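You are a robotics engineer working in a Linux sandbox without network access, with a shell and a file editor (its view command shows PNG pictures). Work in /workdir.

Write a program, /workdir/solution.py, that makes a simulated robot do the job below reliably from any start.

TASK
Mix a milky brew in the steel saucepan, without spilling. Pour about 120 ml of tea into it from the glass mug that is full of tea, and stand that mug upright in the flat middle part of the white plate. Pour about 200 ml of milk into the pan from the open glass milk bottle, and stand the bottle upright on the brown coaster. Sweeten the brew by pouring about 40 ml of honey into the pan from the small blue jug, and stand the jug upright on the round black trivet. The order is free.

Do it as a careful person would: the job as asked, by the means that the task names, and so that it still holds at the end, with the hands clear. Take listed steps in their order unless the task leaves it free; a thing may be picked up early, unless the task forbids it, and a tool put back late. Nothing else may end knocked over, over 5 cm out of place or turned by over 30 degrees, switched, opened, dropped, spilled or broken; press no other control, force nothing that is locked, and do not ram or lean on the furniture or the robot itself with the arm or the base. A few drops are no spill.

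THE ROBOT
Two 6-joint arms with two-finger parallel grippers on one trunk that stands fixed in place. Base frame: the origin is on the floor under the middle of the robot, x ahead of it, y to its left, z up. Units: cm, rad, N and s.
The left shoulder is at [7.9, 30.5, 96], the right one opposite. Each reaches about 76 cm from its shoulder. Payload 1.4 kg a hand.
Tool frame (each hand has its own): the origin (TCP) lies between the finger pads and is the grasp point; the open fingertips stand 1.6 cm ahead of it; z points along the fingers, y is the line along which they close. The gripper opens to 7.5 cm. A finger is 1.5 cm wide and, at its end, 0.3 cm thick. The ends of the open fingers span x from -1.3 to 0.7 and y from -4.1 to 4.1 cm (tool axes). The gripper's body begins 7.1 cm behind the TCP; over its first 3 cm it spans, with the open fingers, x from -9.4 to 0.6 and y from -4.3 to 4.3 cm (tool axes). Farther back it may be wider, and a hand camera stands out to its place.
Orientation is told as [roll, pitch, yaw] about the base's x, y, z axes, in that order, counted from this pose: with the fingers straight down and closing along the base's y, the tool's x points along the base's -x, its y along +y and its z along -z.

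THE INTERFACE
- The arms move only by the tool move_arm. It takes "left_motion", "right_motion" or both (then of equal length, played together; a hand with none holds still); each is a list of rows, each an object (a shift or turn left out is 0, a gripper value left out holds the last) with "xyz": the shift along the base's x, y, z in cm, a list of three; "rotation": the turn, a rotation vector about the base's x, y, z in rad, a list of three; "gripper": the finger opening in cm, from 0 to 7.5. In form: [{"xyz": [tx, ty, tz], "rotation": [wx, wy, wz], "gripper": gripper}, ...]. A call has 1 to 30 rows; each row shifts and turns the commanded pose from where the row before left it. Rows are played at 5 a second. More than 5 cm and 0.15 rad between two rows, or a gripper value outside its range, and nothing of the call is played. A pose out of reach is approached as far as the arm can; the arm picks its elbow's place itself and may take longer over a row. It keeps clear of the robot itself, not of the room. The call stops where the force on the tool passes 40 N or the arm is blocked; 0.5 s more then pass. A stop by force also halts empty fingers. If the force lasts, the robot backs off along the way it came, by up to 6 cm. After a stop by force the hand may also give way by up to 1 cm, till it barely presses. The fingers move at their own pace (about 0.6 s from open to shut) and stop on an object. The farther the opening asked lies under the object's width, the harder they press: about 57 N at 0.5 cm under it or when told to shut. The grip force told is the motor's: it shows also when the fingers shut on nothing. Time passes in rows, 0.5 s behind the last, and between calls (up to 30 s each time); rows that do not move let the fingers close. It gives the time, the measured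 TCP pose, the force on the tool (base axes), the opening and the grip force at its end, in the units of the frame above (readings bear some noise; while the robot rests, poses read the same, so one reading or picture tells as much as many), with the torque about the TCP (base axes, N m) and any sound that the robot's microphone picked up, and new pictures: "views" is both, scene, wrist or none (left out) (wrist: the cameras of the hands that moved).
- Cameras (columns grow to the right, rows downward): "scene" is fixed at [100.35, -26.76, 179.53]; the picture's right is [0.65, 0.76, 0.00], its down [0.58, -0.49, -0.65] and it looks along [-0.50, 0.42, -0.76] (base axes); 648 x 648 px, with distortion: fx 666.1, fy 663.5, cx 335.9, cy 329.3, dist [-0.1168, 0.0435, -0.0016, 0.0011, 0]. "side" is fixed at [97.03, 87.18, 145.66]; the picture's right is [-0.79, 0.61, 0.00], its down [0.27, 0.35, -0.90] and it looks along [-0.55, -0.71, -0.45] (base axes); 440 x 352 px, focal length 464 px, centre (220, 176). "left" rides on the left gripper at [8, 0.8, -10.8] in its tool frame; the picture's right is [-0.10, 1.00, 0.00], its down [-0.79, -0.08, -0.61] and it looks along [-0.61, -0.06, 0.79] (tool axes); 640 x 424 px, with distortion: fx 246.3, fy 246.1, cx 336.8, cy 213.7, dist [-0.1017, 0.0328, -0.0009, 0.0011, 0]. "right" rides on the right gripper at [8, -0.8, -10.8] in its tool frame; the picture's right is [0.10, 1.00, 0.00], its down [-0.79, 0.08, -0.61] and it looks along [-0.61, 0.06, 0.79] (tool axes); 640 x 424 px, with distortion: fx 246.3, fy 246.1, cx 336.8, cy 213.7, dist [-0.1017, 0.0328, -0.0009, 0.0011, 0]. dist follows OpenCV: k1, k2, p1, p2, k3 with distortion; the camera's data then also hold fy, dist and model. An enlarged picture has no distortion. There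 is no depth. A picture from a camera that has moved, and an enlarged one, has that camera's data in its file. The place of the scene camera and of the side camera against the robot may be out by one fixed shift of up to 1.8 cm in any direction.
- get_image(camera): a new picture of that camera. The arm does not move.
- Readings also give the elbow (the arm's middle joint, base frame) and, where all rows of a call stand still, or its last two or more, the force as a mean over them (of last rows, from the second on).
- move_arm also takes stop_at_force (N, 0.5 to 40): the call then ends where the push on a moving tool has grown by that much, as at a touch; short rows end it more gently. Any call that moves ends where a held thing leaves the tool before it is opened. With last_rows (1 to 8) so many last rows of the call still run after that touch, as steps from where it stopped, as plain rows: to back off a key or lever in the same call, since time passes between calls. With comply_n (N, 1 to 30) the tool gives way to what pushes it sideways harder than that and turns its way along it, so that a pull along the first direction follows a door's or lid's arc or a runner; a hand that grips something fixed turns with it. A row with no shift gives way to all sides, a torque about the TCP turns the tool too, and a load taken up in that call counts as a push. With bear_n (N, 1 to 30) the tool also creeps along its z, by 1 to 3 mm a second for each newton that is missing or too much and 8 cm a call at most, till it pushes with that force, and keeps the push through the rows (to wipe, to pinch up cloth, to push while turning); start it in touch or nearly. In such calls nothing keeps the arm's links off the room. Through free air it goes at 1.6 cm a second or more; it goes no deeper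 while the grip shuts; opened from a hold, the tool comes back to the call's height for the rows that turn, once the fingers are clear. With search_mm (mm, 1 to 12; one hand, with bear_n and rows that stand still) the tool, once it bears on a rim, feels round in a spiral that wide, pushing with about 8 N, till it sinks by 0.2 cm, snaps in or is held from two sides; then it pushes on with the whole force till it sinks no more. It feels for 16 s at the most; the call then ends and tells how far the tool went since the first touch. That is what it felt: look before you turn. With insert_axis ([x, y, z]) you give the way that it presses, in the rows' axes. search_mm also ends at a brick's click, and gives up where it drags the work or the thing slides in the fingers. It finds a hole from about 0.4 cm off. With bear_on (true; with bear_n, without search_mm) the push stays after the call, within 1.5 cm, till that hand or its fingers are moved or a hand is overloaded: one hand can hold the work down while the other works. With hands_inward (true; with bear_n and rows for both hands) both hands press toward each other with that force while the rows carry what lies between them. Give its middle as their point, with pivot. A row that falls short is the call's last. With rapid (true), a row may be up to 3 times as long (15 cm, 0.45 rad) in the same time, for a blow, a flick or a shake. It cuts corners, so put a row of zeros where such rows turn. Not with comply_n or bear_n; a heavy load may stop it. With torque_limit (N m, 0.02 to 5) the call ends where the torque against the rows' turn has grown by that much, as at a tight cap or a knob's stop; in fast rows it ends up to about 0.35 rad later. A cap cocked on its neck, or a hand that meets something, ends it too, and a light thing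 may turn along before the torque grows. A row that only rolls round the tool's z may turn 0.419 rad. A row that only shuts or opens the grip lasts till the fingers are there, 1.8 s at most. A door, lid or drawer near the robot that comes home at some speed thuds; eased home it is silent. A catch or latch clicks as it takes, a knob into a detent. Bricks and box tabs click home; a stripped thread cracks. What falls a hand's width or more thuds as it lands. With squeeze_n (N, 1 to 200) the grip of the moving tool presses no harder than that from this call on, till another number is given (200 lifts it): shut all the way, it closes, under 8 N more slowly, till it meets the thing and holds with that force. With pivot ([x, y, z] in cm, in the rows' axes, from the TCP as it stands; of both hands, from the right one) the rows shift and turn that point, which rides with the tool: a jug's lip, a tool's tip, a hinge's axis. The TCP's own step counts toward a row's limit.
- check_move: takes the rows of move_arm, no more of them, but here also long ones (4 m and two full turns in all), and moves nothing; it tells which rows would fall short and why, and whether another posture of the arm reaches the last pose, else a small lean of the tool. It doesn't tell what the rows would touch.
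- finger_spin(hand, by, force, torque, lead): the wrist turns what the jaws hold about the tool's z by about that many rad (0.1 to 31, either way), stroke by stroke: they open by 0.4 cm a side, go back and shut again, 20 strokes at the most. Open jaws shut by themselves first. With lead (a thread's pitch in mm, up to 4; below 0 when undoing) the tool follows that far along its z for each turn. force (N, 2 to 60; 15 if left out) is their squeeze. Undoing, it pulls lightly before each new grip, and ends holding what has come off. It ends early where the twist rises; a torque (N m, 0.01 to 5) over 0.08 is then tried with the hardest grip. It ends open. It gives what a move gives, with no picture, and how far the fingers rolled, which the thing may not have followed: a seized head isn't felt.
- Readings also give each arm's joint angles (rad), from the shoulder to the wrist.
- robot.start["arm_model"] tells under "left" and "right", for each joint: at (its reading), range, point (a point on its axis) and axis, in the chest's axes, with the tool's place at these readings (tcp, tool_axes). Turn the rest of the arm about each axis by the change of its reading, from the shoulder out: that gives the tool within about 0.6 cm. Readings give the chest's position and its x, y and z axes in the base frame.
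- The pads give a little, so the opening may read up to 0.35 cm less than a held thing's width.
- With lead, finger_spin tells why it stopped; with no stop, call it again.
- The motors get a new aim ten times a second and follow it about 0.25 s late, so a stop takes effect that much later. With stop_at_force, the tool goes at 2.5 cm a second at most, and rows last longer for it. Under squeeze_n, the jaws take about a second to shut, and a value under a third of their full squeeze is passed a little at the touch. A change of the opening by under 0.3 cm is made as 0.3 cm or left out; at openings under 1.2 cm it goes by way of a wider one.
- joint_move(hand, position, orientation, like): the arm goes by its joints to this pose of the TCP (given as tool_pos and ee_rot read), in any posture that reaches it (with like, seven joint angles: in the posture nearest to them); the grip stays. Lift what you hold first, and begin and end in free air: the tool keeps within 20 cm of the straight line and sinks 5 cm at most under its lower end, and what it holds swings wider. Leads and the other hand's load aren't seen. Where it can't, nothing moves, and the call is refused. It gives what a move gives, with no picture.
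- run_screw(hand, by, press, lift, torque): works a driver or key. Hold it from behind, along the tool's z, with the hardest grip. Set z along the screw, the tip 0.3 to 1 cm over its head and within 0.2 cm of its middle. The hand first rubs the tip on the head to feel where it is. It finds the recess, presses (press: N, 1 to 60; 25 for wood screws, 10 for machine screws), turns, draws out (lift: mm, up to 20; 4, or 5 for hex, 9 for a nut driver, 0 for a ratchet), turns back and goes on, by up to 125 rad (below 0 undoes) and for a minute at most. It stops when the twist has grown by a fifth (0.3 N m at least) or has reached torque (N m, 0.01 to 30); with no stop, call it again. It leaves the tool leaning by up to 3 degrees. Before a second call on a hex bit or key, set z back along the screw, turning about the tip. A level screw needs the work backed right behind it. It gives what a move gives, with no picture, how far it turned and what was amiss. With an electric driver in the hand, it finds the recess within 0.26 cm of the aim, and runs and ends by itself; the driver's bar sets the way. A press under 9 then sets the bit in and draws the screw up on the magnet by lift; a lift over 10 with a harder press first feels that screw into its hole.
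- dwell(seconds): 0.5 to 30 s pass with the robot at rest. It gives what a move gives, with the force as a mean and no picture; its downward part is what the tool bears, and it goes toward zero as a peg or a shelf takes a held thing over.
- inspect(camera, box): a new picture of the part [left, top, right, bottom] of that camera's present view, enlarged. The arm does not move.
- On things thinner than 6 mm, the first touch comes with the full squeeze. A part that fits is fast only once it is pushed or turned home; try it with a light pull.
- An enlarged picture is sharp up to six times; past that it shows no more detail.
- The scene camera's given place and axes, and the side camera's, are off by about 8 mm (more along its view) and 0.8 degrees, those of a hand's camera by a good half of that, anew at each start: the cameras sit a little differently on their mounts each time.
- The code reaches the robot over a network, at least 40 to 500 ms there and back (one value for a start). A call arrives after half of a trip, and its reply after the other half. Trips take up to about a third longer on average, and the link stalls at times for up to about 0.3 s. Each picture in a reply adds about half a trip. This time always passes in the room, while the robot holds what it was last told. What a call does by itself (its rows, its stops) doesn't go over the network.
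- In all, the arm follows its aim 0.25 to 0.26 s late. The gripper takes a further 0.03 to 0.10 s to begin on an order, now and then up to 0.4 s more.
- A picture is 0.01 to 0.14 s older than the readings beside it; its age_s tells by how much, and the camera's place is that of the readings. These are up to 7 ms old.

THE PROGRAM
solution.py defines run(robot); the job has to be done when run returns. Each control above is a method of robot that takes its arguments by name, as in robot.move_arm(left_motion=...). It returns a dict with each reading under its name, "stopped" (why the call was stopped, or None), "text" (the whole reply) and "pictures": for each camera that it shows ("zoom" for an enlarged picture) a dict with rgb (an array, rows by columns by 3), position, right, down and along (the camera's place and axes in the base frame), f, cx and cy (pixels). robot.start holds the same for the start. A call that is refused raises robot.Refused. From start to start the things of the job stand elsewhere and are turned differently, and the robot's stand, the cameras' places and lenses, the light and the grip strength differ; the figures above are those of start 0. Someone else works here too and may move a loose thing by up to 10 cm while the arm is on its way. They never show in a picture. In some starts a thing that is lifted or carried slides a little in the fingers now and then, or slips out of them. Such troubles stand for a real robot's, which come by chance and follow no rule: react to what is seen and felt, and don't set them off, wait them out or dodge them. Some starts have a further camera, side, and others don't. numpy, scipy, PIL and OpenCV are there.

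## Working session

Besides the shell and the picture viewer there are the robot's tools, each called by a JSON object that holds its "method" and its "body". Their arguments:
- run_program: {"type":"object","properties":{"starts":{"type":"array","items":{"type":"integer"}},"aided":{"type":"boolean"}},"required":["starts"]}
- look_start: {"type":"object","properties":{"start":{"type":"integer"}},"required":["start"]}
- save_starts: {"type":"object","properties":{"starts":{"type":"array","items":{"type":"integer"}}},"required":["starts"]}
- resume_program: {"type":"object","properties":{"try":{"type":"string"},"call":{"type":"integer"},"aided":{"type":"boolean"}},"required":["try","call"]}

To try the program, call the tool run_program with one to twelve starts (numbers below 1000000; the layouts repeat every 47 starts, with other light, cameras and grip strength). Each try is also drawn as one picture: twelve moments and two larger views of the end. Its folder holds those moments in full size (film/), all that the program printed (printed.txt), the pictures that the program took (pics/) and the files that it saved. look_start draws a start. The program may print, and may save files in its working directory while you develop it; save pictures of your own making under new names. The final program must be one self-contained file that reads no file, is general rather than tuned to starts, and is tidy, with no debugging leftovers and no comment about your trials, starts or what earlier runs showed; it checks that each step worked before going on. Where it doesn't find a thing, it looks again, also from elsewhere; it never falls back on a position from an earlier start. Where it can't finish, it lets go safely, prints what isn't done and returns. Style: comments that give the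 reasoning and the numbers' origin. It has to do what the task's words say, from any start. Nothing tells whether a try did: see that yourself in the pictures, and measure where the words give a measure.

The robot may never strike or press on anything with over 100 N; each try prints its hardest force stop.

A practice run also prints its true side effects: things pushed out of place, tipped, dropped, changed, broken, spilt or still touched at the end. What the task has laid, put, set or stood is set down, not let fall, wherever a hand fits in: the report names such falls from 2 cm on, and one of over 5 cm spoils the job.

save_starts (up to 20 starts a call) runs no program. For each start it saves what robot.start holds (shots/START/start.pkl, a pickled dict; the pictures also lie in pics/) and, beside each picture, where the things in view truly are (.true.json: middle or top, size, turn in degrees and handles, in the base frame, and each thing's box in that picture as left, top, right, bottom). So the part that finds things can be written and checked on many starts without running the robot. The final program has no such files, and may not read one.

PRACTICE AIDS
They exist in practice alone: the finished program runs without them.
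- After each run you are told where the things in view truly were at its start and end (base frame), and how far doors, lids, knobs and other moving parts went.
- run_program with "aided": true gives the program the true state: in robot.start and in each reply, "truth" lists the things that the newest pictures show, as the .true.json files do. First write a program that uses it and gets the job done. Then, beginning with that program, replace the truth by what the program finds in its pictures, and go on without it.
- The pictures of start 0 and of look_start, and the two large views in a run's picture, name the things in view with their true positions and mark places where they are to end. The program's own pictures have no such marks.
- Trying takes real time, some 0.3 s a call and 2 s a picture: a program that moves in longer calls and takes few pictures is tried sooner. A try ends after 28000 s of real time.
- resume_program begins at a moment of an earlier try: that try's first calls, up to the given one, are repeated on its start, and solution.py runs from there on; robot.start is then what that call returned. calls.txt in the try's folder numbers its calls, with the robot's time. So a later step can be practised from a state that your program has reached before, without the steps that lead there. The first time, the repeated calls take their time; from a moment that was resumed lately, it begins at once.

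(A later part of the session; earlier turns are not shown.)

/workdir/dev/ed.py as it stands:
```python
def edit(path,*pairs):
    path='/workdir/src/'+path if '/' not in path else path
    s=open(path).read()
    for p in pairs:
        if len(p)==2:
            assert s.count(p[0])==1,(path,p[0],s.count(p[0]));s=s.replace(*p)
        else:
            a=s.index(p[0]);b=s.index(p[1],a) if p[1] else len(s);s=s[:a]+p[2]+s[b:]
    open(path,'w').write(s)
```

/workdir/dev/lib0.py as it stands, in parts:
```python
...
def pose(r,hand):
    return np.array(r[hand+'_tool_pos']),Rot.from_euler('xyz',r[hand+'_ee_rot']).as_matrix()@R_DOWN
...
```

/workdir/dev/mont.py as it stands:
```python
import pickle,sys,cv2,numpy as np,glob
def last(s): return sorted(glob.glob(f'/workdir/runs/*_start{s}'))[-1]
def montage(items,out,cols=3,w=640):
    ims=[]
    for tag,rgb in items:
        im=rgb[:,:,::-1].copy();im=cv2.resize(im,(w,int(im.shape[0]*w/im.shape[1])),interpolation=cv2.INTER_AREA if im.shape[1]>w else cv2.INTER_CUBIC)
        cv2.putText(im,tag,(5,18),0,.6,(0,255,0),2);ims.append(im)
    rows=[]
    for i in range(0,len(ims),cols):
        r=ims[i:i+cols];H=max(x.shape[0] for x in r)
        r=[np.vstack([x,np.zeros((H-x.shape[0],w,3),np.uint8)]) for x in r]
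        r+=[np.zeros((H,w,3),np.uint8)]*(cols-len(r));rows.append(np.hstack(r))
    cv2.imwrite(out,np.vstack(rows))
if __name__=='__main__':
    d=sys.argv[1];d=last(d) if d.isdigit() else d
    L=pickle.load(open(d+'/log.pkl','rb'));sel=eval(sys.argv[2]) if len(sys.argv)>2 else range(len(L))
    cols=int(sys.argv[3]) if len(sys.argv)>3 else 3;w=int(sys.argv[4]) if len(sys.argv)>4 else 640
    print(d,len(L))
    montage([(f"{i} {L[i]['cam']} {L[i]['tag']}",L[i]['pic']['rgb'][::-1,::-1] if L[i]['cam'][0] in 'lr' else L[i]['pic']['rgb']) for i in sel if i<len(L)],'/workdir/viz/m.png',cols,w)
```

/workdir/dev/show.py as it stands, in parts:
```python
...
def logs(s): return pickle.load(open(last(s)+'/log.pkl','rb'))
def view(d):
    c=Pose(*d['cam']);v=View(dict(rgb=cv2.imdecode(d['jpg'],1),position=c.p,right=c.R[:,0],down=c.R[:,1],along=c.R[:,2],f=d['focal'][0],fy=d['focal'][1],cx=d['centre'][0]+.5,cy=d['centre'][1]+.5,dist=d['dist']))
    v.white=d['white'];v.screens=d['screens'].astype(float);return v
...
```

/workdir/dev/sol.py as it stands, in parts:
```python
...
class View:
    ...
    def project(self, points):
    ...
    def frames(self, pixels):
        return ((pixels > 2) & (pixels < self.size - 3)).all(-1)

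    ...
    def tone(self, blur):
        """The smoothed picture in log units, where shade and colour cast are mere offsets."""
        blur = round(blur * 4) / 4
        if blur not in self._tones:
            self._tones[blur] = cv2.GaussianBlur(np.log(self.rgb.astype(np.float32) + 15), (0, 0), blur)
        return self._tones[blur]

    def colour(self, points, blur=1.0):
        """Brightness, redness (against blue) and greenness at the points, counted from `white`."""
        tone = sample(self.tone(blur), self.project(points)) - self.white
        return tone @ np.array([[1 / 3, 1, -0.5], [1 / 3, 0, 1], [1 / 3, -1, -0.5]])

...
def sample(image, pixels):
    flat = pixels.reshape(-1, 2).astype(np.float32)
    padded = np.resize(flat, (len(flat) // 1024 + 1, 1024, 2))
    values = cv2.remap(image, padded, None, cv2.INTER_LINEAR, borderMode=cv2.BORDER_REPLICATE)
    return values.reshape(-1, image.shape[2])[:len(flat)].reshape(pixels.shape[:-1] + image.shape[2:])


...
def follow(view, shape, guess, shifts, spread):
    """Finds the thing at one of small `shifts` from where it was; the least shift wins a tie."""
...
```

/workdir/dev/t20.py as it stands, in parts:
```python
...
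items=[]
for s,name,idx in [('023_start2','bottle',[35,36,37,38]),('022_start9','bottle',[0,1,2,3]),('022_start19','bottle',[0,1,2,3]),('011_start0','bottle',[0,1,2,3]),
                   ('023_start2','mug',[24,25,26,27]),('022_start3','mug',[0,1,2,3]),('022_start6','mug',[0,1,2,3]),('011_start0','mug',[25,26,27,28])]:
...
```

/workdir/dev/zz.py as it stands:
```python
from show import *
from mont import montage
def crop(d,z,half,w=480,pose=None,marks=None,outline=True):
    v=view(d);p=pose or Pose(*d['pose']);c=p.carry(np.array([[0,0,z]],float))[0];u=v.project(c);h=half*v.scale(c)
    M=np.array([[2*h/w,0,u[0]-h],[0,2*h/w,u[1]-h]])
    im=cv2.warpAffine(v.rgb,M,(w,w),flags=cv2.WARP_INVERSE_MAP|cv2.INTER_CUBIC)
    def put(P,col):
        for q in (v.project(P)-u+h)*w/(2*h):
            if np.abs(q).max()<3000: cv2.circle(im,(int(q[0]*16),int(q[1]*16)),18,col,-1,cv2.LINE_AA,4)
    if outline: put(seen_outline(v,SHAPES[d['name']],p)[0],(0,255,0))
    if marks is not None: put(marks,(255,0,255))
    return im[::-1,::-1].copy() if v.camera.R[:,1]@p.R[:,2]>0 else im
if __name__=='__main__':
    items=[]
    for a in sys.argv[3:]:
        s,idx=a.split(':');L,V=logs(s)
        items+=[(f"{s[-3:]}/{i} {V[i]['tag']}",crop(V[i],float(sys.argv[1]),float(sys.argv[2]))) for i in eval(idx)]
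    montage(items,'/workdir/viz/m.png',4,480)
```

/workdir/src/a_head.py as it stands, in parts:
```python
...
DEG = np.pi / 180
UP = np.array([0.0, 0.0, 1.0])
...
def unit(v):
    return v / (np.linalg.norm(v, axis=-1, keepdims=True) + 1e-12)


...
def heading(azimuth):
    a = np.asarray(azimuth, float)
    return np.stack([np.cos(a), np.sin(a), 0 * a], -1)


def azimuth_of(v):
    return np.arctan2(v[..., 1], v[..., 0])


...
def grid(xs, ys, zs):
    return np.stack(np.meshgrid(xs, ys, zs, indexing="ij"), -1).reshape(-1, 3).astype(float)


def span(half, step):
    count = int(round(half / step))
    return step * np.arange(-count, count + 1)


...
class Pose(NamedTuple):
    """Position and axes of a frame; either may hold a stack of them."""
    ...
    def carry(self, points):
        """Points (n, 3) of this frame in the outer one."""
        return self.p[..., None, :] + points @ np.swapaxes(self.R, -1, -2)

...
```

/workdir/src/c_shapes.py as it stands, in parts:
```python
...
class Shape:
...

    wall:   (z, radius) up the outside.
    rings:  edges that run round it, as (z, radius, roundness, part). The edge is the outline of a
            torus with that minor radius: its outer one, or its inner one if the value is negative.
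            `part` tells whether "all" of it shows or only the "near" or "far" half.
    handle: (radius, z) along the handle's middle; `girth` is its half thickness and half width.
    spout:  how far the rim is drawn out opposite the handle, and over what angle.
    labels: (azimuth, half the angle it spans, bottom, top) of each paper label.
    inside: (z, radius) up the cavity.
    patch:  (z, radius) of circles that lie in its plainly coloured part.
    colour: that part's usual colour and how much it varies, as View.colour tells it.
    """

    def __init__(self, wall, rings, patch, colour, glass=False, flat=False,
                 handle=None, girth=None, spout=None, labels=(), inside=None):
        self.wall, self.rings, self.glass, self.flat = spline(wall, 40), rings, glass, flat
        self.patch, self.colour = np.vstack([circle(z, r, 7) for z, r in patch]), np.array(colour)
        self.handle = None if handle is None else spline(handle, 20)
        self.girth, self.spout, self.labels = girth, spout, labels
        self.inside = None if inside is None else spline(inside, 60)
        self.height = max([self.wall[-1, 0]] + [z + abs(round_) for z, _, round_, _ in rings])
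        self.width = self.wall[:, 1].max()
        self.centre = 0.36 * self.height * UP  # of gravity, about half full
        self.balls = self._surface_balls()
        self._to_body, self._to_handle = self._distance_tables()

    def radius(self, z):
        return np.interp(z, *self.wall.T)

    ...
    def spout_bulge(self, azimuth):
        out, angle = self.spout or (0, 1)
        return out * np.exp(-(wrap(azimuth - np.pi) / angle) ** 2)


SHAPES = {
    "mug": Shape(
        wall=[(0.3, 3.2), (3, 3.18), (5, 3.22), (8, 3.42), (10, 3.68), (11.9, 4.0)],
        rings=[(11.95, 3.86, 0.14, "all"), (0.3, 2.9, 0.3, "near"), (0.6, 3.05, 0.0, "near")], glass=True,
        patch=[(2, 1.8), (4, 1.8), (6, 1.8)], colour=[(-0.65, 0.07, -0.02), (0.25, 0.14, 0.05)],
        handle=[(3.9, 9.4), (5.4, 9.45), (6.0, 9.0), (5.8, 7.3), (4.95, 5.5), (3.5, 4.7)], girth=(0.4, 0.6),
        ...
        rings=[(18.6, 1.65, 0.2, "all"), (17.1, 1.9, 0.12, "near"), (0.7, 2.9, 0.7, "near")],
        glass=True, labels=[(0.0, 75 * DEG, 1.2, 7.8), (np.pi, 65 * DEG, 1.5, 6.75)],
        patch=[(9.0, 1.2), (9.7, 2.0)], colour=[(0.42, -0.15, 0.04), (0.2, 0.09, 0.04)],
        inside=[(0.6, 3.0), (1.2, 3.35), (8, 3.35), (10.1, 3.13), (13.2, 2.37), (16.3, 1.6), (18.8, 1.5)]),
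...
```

View /workdir/viz/m.png

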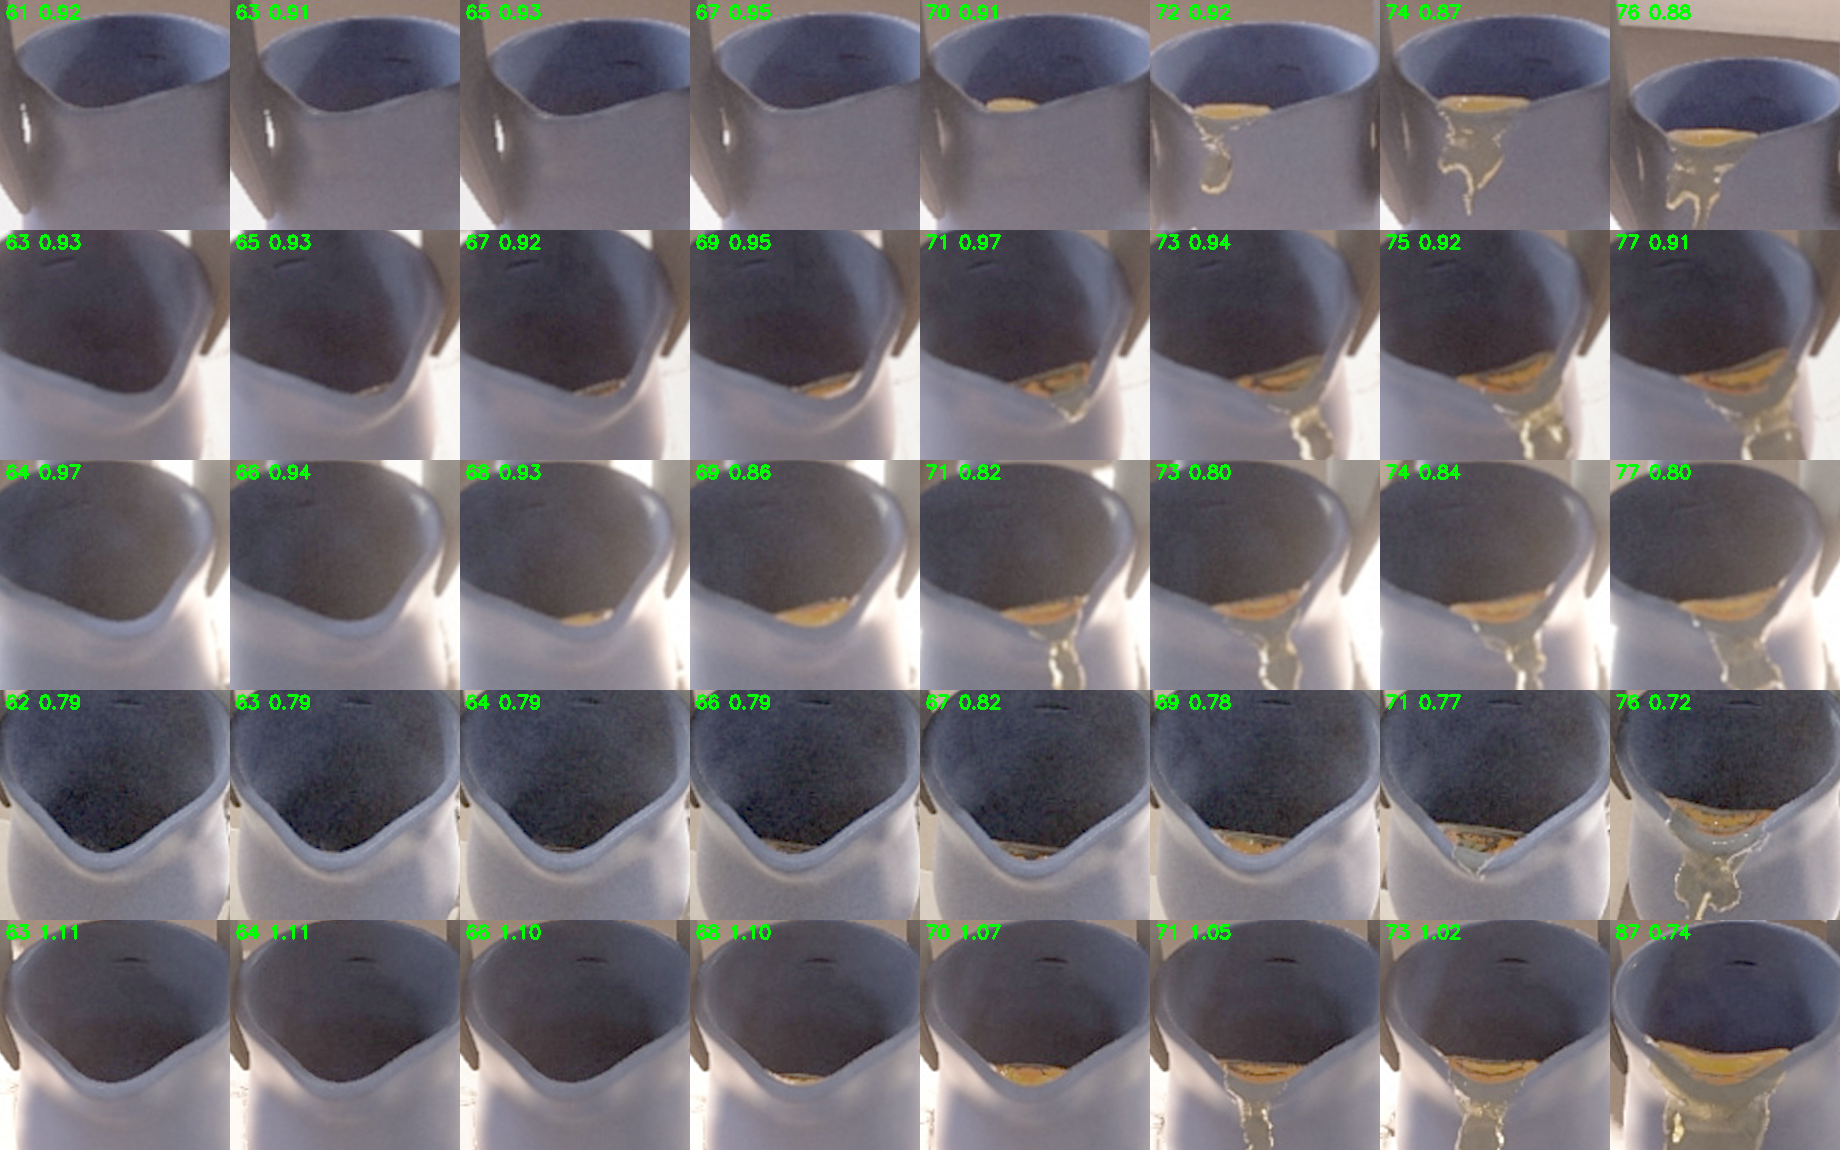

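```bash
cd /workdir/dev; export OMP_NUM_THREADS=1 OPENBLAS_NUM_THREADS=1; cat > /workdir/src/d_vision2.py <<'E'


# ---------------------------------------------------------------- gauging

def wall_points(view, shape, pose, angles, heights, inset):
    """Places of the wall, `inset` cm inside it, at `angles` from the side that faces the camera.
    Gives them in the base frame, and their azimuths in the vessel's own."""
    azimuths = azimuth_of((view.eye - pose.p) @ pose.R) + angles
    return pose.carry(heading(azimuths) * (shape.radius(heights) - inset)[..., None] + heights[..., None] * UP), azimuths


def slid_down(before, now, shape, hold):
    """How far a glass vessel has slid down between two views (tool frame) of the hand's camera.
    Clear glass takes on whatever is behind it, so only its thick foot or its label is compared."""
    heights = np.arange(*shape.landmark, 0.05)[:, None]
    points = wall_points(before, shape, hold, span(45 * DEG, 3 * DEG), heights, 0.1)[0]
    slides_ = np.arange(-0.3, 1.8, 0.05)
    first = np.diff(sample(before.tone(1), before.project(points)), axis=0)
    pixels = now.project(points - slides_[:, None, None, None] * hold.R[:, 2])
    later = np.diff(sample(now.tone(1), pixels), axis=1) * now.frames(pixels)[:, 1:, :, None]
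    first, later = (np.linalg.norm(slope, axis=-1).mean(-1) for slope in (first, later))
    scores = unit(later - later.mean(-1, keepdims=True)) @ unit(first - first.mean())
    best = (scores - 0.15 * np.abs(slides_)).argmax()
    slid_down.dev = scores[best], scores[6]  # DEV
    return float(slides_[best]) if scores[best] > max(0.5, scores[np.abs(slides_).argmin()] + 0.05) else 0.0


def amber_area(view, pose):
    """How much (square cm) of the jug's mouth next to its spout shows honey."""
    step, jug = 0.05, SHAPES["jug"]
    points = grid(np.arange(-3.7, -0.8, step), span(1.9, step), [jug.height - 0.1])
    inside = np.hypot(*points[:, :2].T) < jug.inside[-1, 1] + jug.spout_bulge(azimuth_of(points)) + 0.1
    redness = view.colour(pose.carry(points[inside]), 0.75)[:, 1]
    return float(np.clip((redness - 0.1) / 0.2, 0, 1).sum() * step ** 2)
E
python3 - <<'E'
from ed import edit
edit('c_shapes.py',("labels=(), inside=None):","labels=(), landmark=None, inside=None):"),
 ("self.girth, self.spout, self.labels = girth, spout, labels","self.girth, self.spout, self.labels, self.landmark = girth, spout, labels, landmark"),
 ("    inside: (z, radius) up the cavity.\n","    landmark: the heights between which a glass vessel looks the same however full it is.\n    inside: (z, radius) up the cavity.\n"),
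 ('(0.6, 3.05, 0.0, "near")], glass=True,','(0.6, 3.05, 0.0, "near")], glass=True, landmark=(-0.8, 1.4),'),
 ("1.5, 6.75)],\n","1.5, 6.75)], landmark=(5.6, 8.4),\n"))
E
cat build.sh; ./build.sh; cat > q.py <<'E'
from zz import *
S=SHAPES['jug']
for s in ['023_start1','023_start2','022_start13','022_start26','022_start34','021_start13','021_start26','021_start34']:
    L,V=logs(s);idx=[i for i,d in enumerate(V) if d['name']=='jug' and 'true' in d and d['tag']!='gauge'][:14];o=[]
    for i in idx:
        d=V[i];v=view(d);p=Pose(*d['pose'])
        p,sure=follow(v,S,p,grid(*[span(.6,.2)]*3),[.3]*3+[.03,.03,.2]);o.append(f"{d['true']}:{amber_area(v,p):.2f}")
    print(s,*o)
E
python3 q.py
```

```text
#!/bin/bash
cd /workdir/src; cat [a-g]_*.py > ../dev/sol.py; cat ../dev/sol.py "${@/#/../dev/}" > ../solution.py
023_start1 58:0.00 60:0.00 61:0.00 63:0.00 65:0.00 67:0.00 70:0.23 72:0.55 74:0.71 76:0.18 85:1.27 85:0.88 85:0.90 65:0.10
023_start2 60:0.00 61:0.00 63:0.00 65:0.00 67:0.00 69:0.00 71:0.01 73:0.10 75:0.22 77:0.28 90:0.44 90:0.28 90:0.28 71:0.00
022_start13 62:0.00 63:0.00 64:0.00 66:0.00 68:0.00 69:0.00 71:0.01 73:0.29 74:0.16 77:0.26 77:0.23 77:0.30 77:0.29 77:0.29
022_start26 58:0.00 60:0.00 62:0.00 63:0.00 64:0.00 66:0.00 67:0.00 69:0.03 71:0.17 76:0.85 76:0.84 76:0.85 76:0.83 76:0.84
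022_start34 60:0.00 61:0.00 63:0.00 64:0.00 66:0.00 68:0.00 70:0.01 71:0.04 73:0.14 87:0.56 87:0.41 87:0.39 87:0.39 87:0.41
021_start13 6:0.00 5:0.00 5:0.00 6:0.00 6:0.00 7:0.00 8:0.00 9:0.00 10:0.00 12:0.00 13:0.00 15:0.00 16:0.00 17:0.00
021_start26 43:0.00 45:0.00 46:0.00 48:0.00 49:0.00 51:0.00 52:0.00 54:0.00 55:0.00 57:0.00 58:0.00 60:0.00 61:0.00 63:0.00
021_start34 45:0.00 46:0.00 48:0.00 49:0.00 50:0.00 52:0.00 53:0.00 54:0.00 56:0.00 58:0.00 59:0.00 61:0.00 62:0.00 63:0.00
```

```bash
cd /workdir/dev; export OMP_NUM_THREADS=1 OPENBLAS_NUM_THREADS=1; cat > q.py <<'E'
from zz import *
S=jug=SHAPES['jug'];step=.05
points = grid(np.arange(-3.7, -0.8, step), span(1.9, step), [jug.height - 0.1])
points=points[np.hypot(*points[:, :2].T) < jug.inside[-1, 1] + jug.spout_bulge(azimuth_of(points)) + 0.1]
for s in ['023_start1','023_start2','022_start13','022_start26','022_start34','021_start26','021_start34','020_start11']:
    L,V=logs(s);idx=[i for i,d in enumerate(V) if d['name']=='jug' and 'true' in d and 60<d['true']<78 and d['tag']!='back'][:11];o=[]
    for i in idx:
        d=V[i];v=view(d);p=Pose(*d['pose'])
        p,sure=follow(v,S,p,grid(*[span(.6,.2)]*3),[.3]*3+[.03,.03,.2]);c=v.colour(p.carry(points),.75);c-=np.percentile(c,30,0)
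        y=c[:,1]+c[:,2]
        o.append(f"{d['true']}:"+'/'.join(f"{(y>t).sum()*step**2:.2f}"[1:] if (y>t).sum()*step**2<1 else '1+' for t in (.3,.45)))
    print(s,*o)
E
python3 q.py
```

```text
023_start1 61:.18/.00 63:.85/.04 65:1+/.21 67:.64/.00 70:1+/.78 72:1+/1+ 74:1+/1+ 76:.49/.43
023_start2 61:.00/.00 63:.00/.00 65:.00/.00 67:.00/.00 69:.00/.00 71:.26/.15 73:.46/.34 75:.59/.43 77:.69/.52
022_start13 62:.00/.00 63:.00/.00 64:.00/.00 66:.00/.00 68:.00/.00 69:.10/.02 71:.14/.04 73:.48/.33 74:.35/.20 77:.48/.33 77:.43/.28
022_start26 62:.07/.00 63:.11/.00 64:.16/.00 66:.30/.02 67:.28/.00 69:.50/.25 71:.66/.51 76:1+/1+ 76:1+/1+ 76:1+/1+ 76:1+/1+
022_start34 61:.00/.00 63:.00/.00 64:.00/.00 66:.00/.00 68:.00/.00 70:.11/.06 71:.18/.11 73:.35/.26
021_start26 61:.08/.00 63:.41/.00 64:.21/.00 66:.13/.00 67:.31/.10 67:.44/.26 67:.37/.28 67:.44/.27 67:.39/.27
021_start34 61:.15/.00 62:.62/.00 63:.85/.00 65:.74/.00 66:.77/.00 68:.79/.01 68:.73/.52 67:.72/.53 67:.65/.51 67:.91/.49
020_start11
```

```bash
cd /workdir/dev; export OMP_NUM_THREADS=1 OPENBLAS_NUM_THREADS=1; cat > q.py <<'E'
from zz import *
S=jug=SHAPES['jug'];step=.04;items=[]
xs,ys=np.arange(1.5,-5,-step),-span(3.2,step)
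points = grid(xs,ys,[jug.height - 0.1])
ins=(np.hypot(*points[:, :2].T) < jug.inside[-1, 1] + jug.spout_bulge(azimuth_of(points))).reshape(len(xs),-1)
for s,idx in [('023_start1',[11,13,14]),('023_start2',[10,12,13]),('022_start13',[11,13,14]),('022_start26',[12,15,16]),('022_start34',[12,14,15])]:
    L,V=logs(s)
    for i in idx:
        d=V[i];v=view(d);p=Pose(*d['pose'])
        p,sure=follow(v,S,p,grid(*[span(.6,.2)]*3),[.3]*3+[.03,.03,.2]);W=p.carry(points)
        im=sample(v.rgb,v.project(W)).reshape(len(xs),-1,3);c=v.colour(W,.75).reshape(len(xs),-1,3);c-=np.median(c[ins],0)
        im=(255*(im/255)**.6).astype(np.uint8);e=ins^cv2.erode(ins.astype(np.uint8),np.ones((3,3))).astype(bool);im[e]=(0,255,0)
        g=np.clip(c[...,1]*200+50,0,255).astype(np.uint8);g=cv2.applyColorMap(g,cv2.COLORMAP_TURBO)[:,:,::-1]
        items.append((f"{d['true']} {v.white.round(1)}",np.hstack([im,g])))
montage(items,'/workdir/viz/m.png',3,500)
E
python3 q.py
```

```text
(no output)
```

View /workdir/viz/m.png

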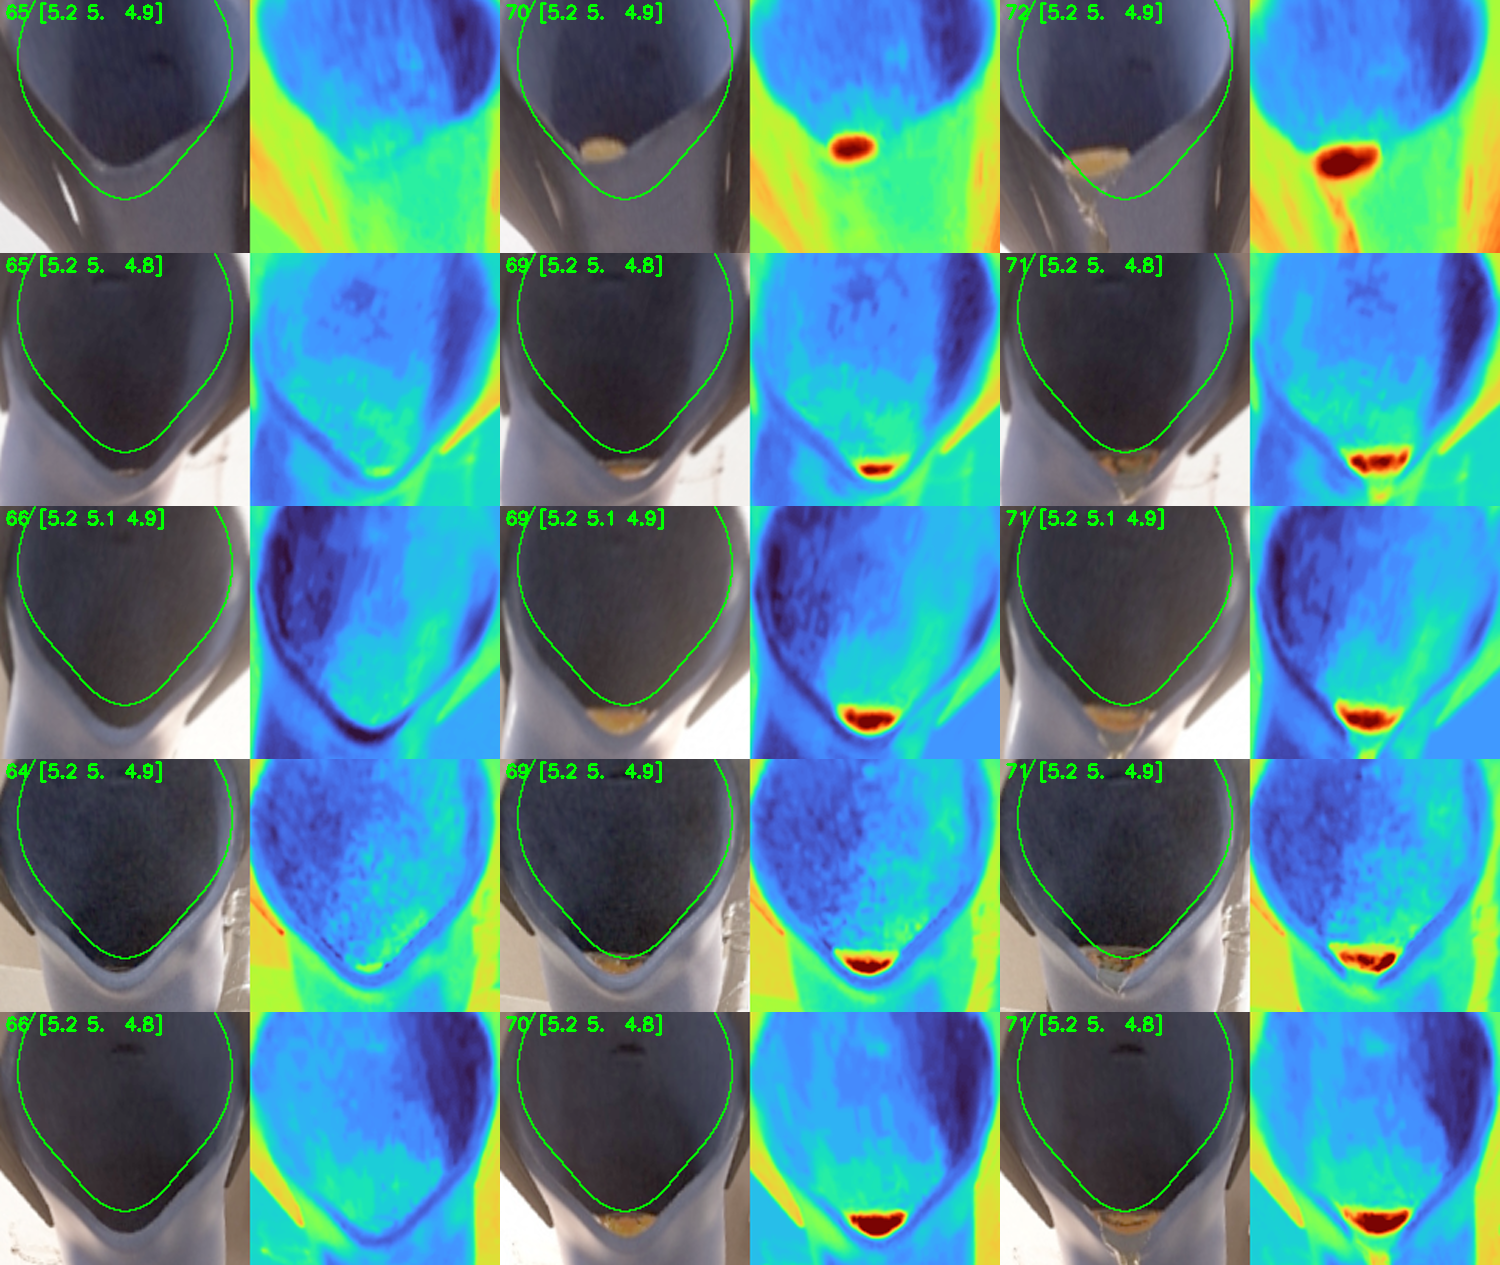

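```bash
cd /workdir/dev; export OMP_NUM_THREADS=1 OPENBLAS_NUM_THREADS=1; mv ../src/d_vision2.py ../src/d_x.py; python3 - <<'E'
from ed import edit
edit('d_x.py',("def amber_area(view, pose):",None,'''def amber_area(view, pose):
    """How much (square cm) of the jug's spout shows honey: a band, under 1 cm high, that is
    redder than both the jug's dark inside above it and its blue wall below."""
    step = 0.05
    points = grid(np.arange(-4.9, -2.0, step), span(1.4, step), [SHAPES["jug"].height - 0.1])
    above, here, below = (view.colour(pose.carry(points + [x, 0, 0]), 0.75)[:, 1] for x in (0.8, 0, -0.8))
    return float(np.clip((here - np.maximum(above, below) - 0.25) / 0.2, 0, 1).sum() * step ** 2)
'''))
E
./build.sh; cat > q.py <<'E'
from zz import *
S=SHAPES['jug']
for s in ['023_start1','023_start2','022_start13','022_start26','022_start34','021_start13','021_start26','021_start34']:
    L,V=logs(s);idx=[i for i,d in enumerate(V) if d['name']=='jug' and 'true' in d and d['true']>56 and d['tag']!='back'][:16];o=[]
    for i in idx:
        d=V[i];v=view(d);p=Pose(*d['pose'])
        p,sure=follow(v,S,p,grid(*[span(.6,.2)]*3),[.3]*3+[.03,.03,.2]);o.append(f"{d['true']}:{amber_area(v,p):.2f}".replace(':0.00',''))
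    print(s,*o)
E
python3 q.py; grep -E "^hold|^ \[" /workdir/runs/023_start1/out.txt; python3 show.py 023_start1 "[4,5,6,7,16,17]" 3 640
```

```text
023_start1 58 60 61 63 65 67 70:0.57 72:0.83 74:0.91 76:0.74 85:0.90 85:0.54 85:0.52
023_start2 60 61 63 65 67:0.06 69:0.30 71:0.63 73:0.63 75:0.77 77:0.87 90:1.15 90:0.82 90:0.90
022_start13 62 63 64 66 68:0.17 69:0.71 71:0.72 73:0.79 74:0.91 77:0.99 77:0.96 77:1.00 77:1.01 77:1.01 77:1.04
022_start26 58 60 62 63 64 66:0.01 67:0.12 69:0.52 71:0.67 76:0.87 76:0.88 76:0.91 76:0.87 76:0.90 76:0.91
022_start34 60:0.01 61:0.01 63 64 66:0.01 68:0.18 70:0.70 71:0.75 73:0.96 87:1.21 87:1.20 87:1.12 87:1.13 87:1.15 87:1.14
021_start13
021_start26 57 58 60 61 63 64 66 67:0.01 67:0.34 67:0.35 67:0.35 67:0.36
021_start34 58 59 61 62 63 65 66 68:0.15 68:0.45 67:0.45 67:0.45 67:0.44
hold [[ 0.22 -0.94  1.15]
 [-0.41  0.03 -0.01]] 0.87
```

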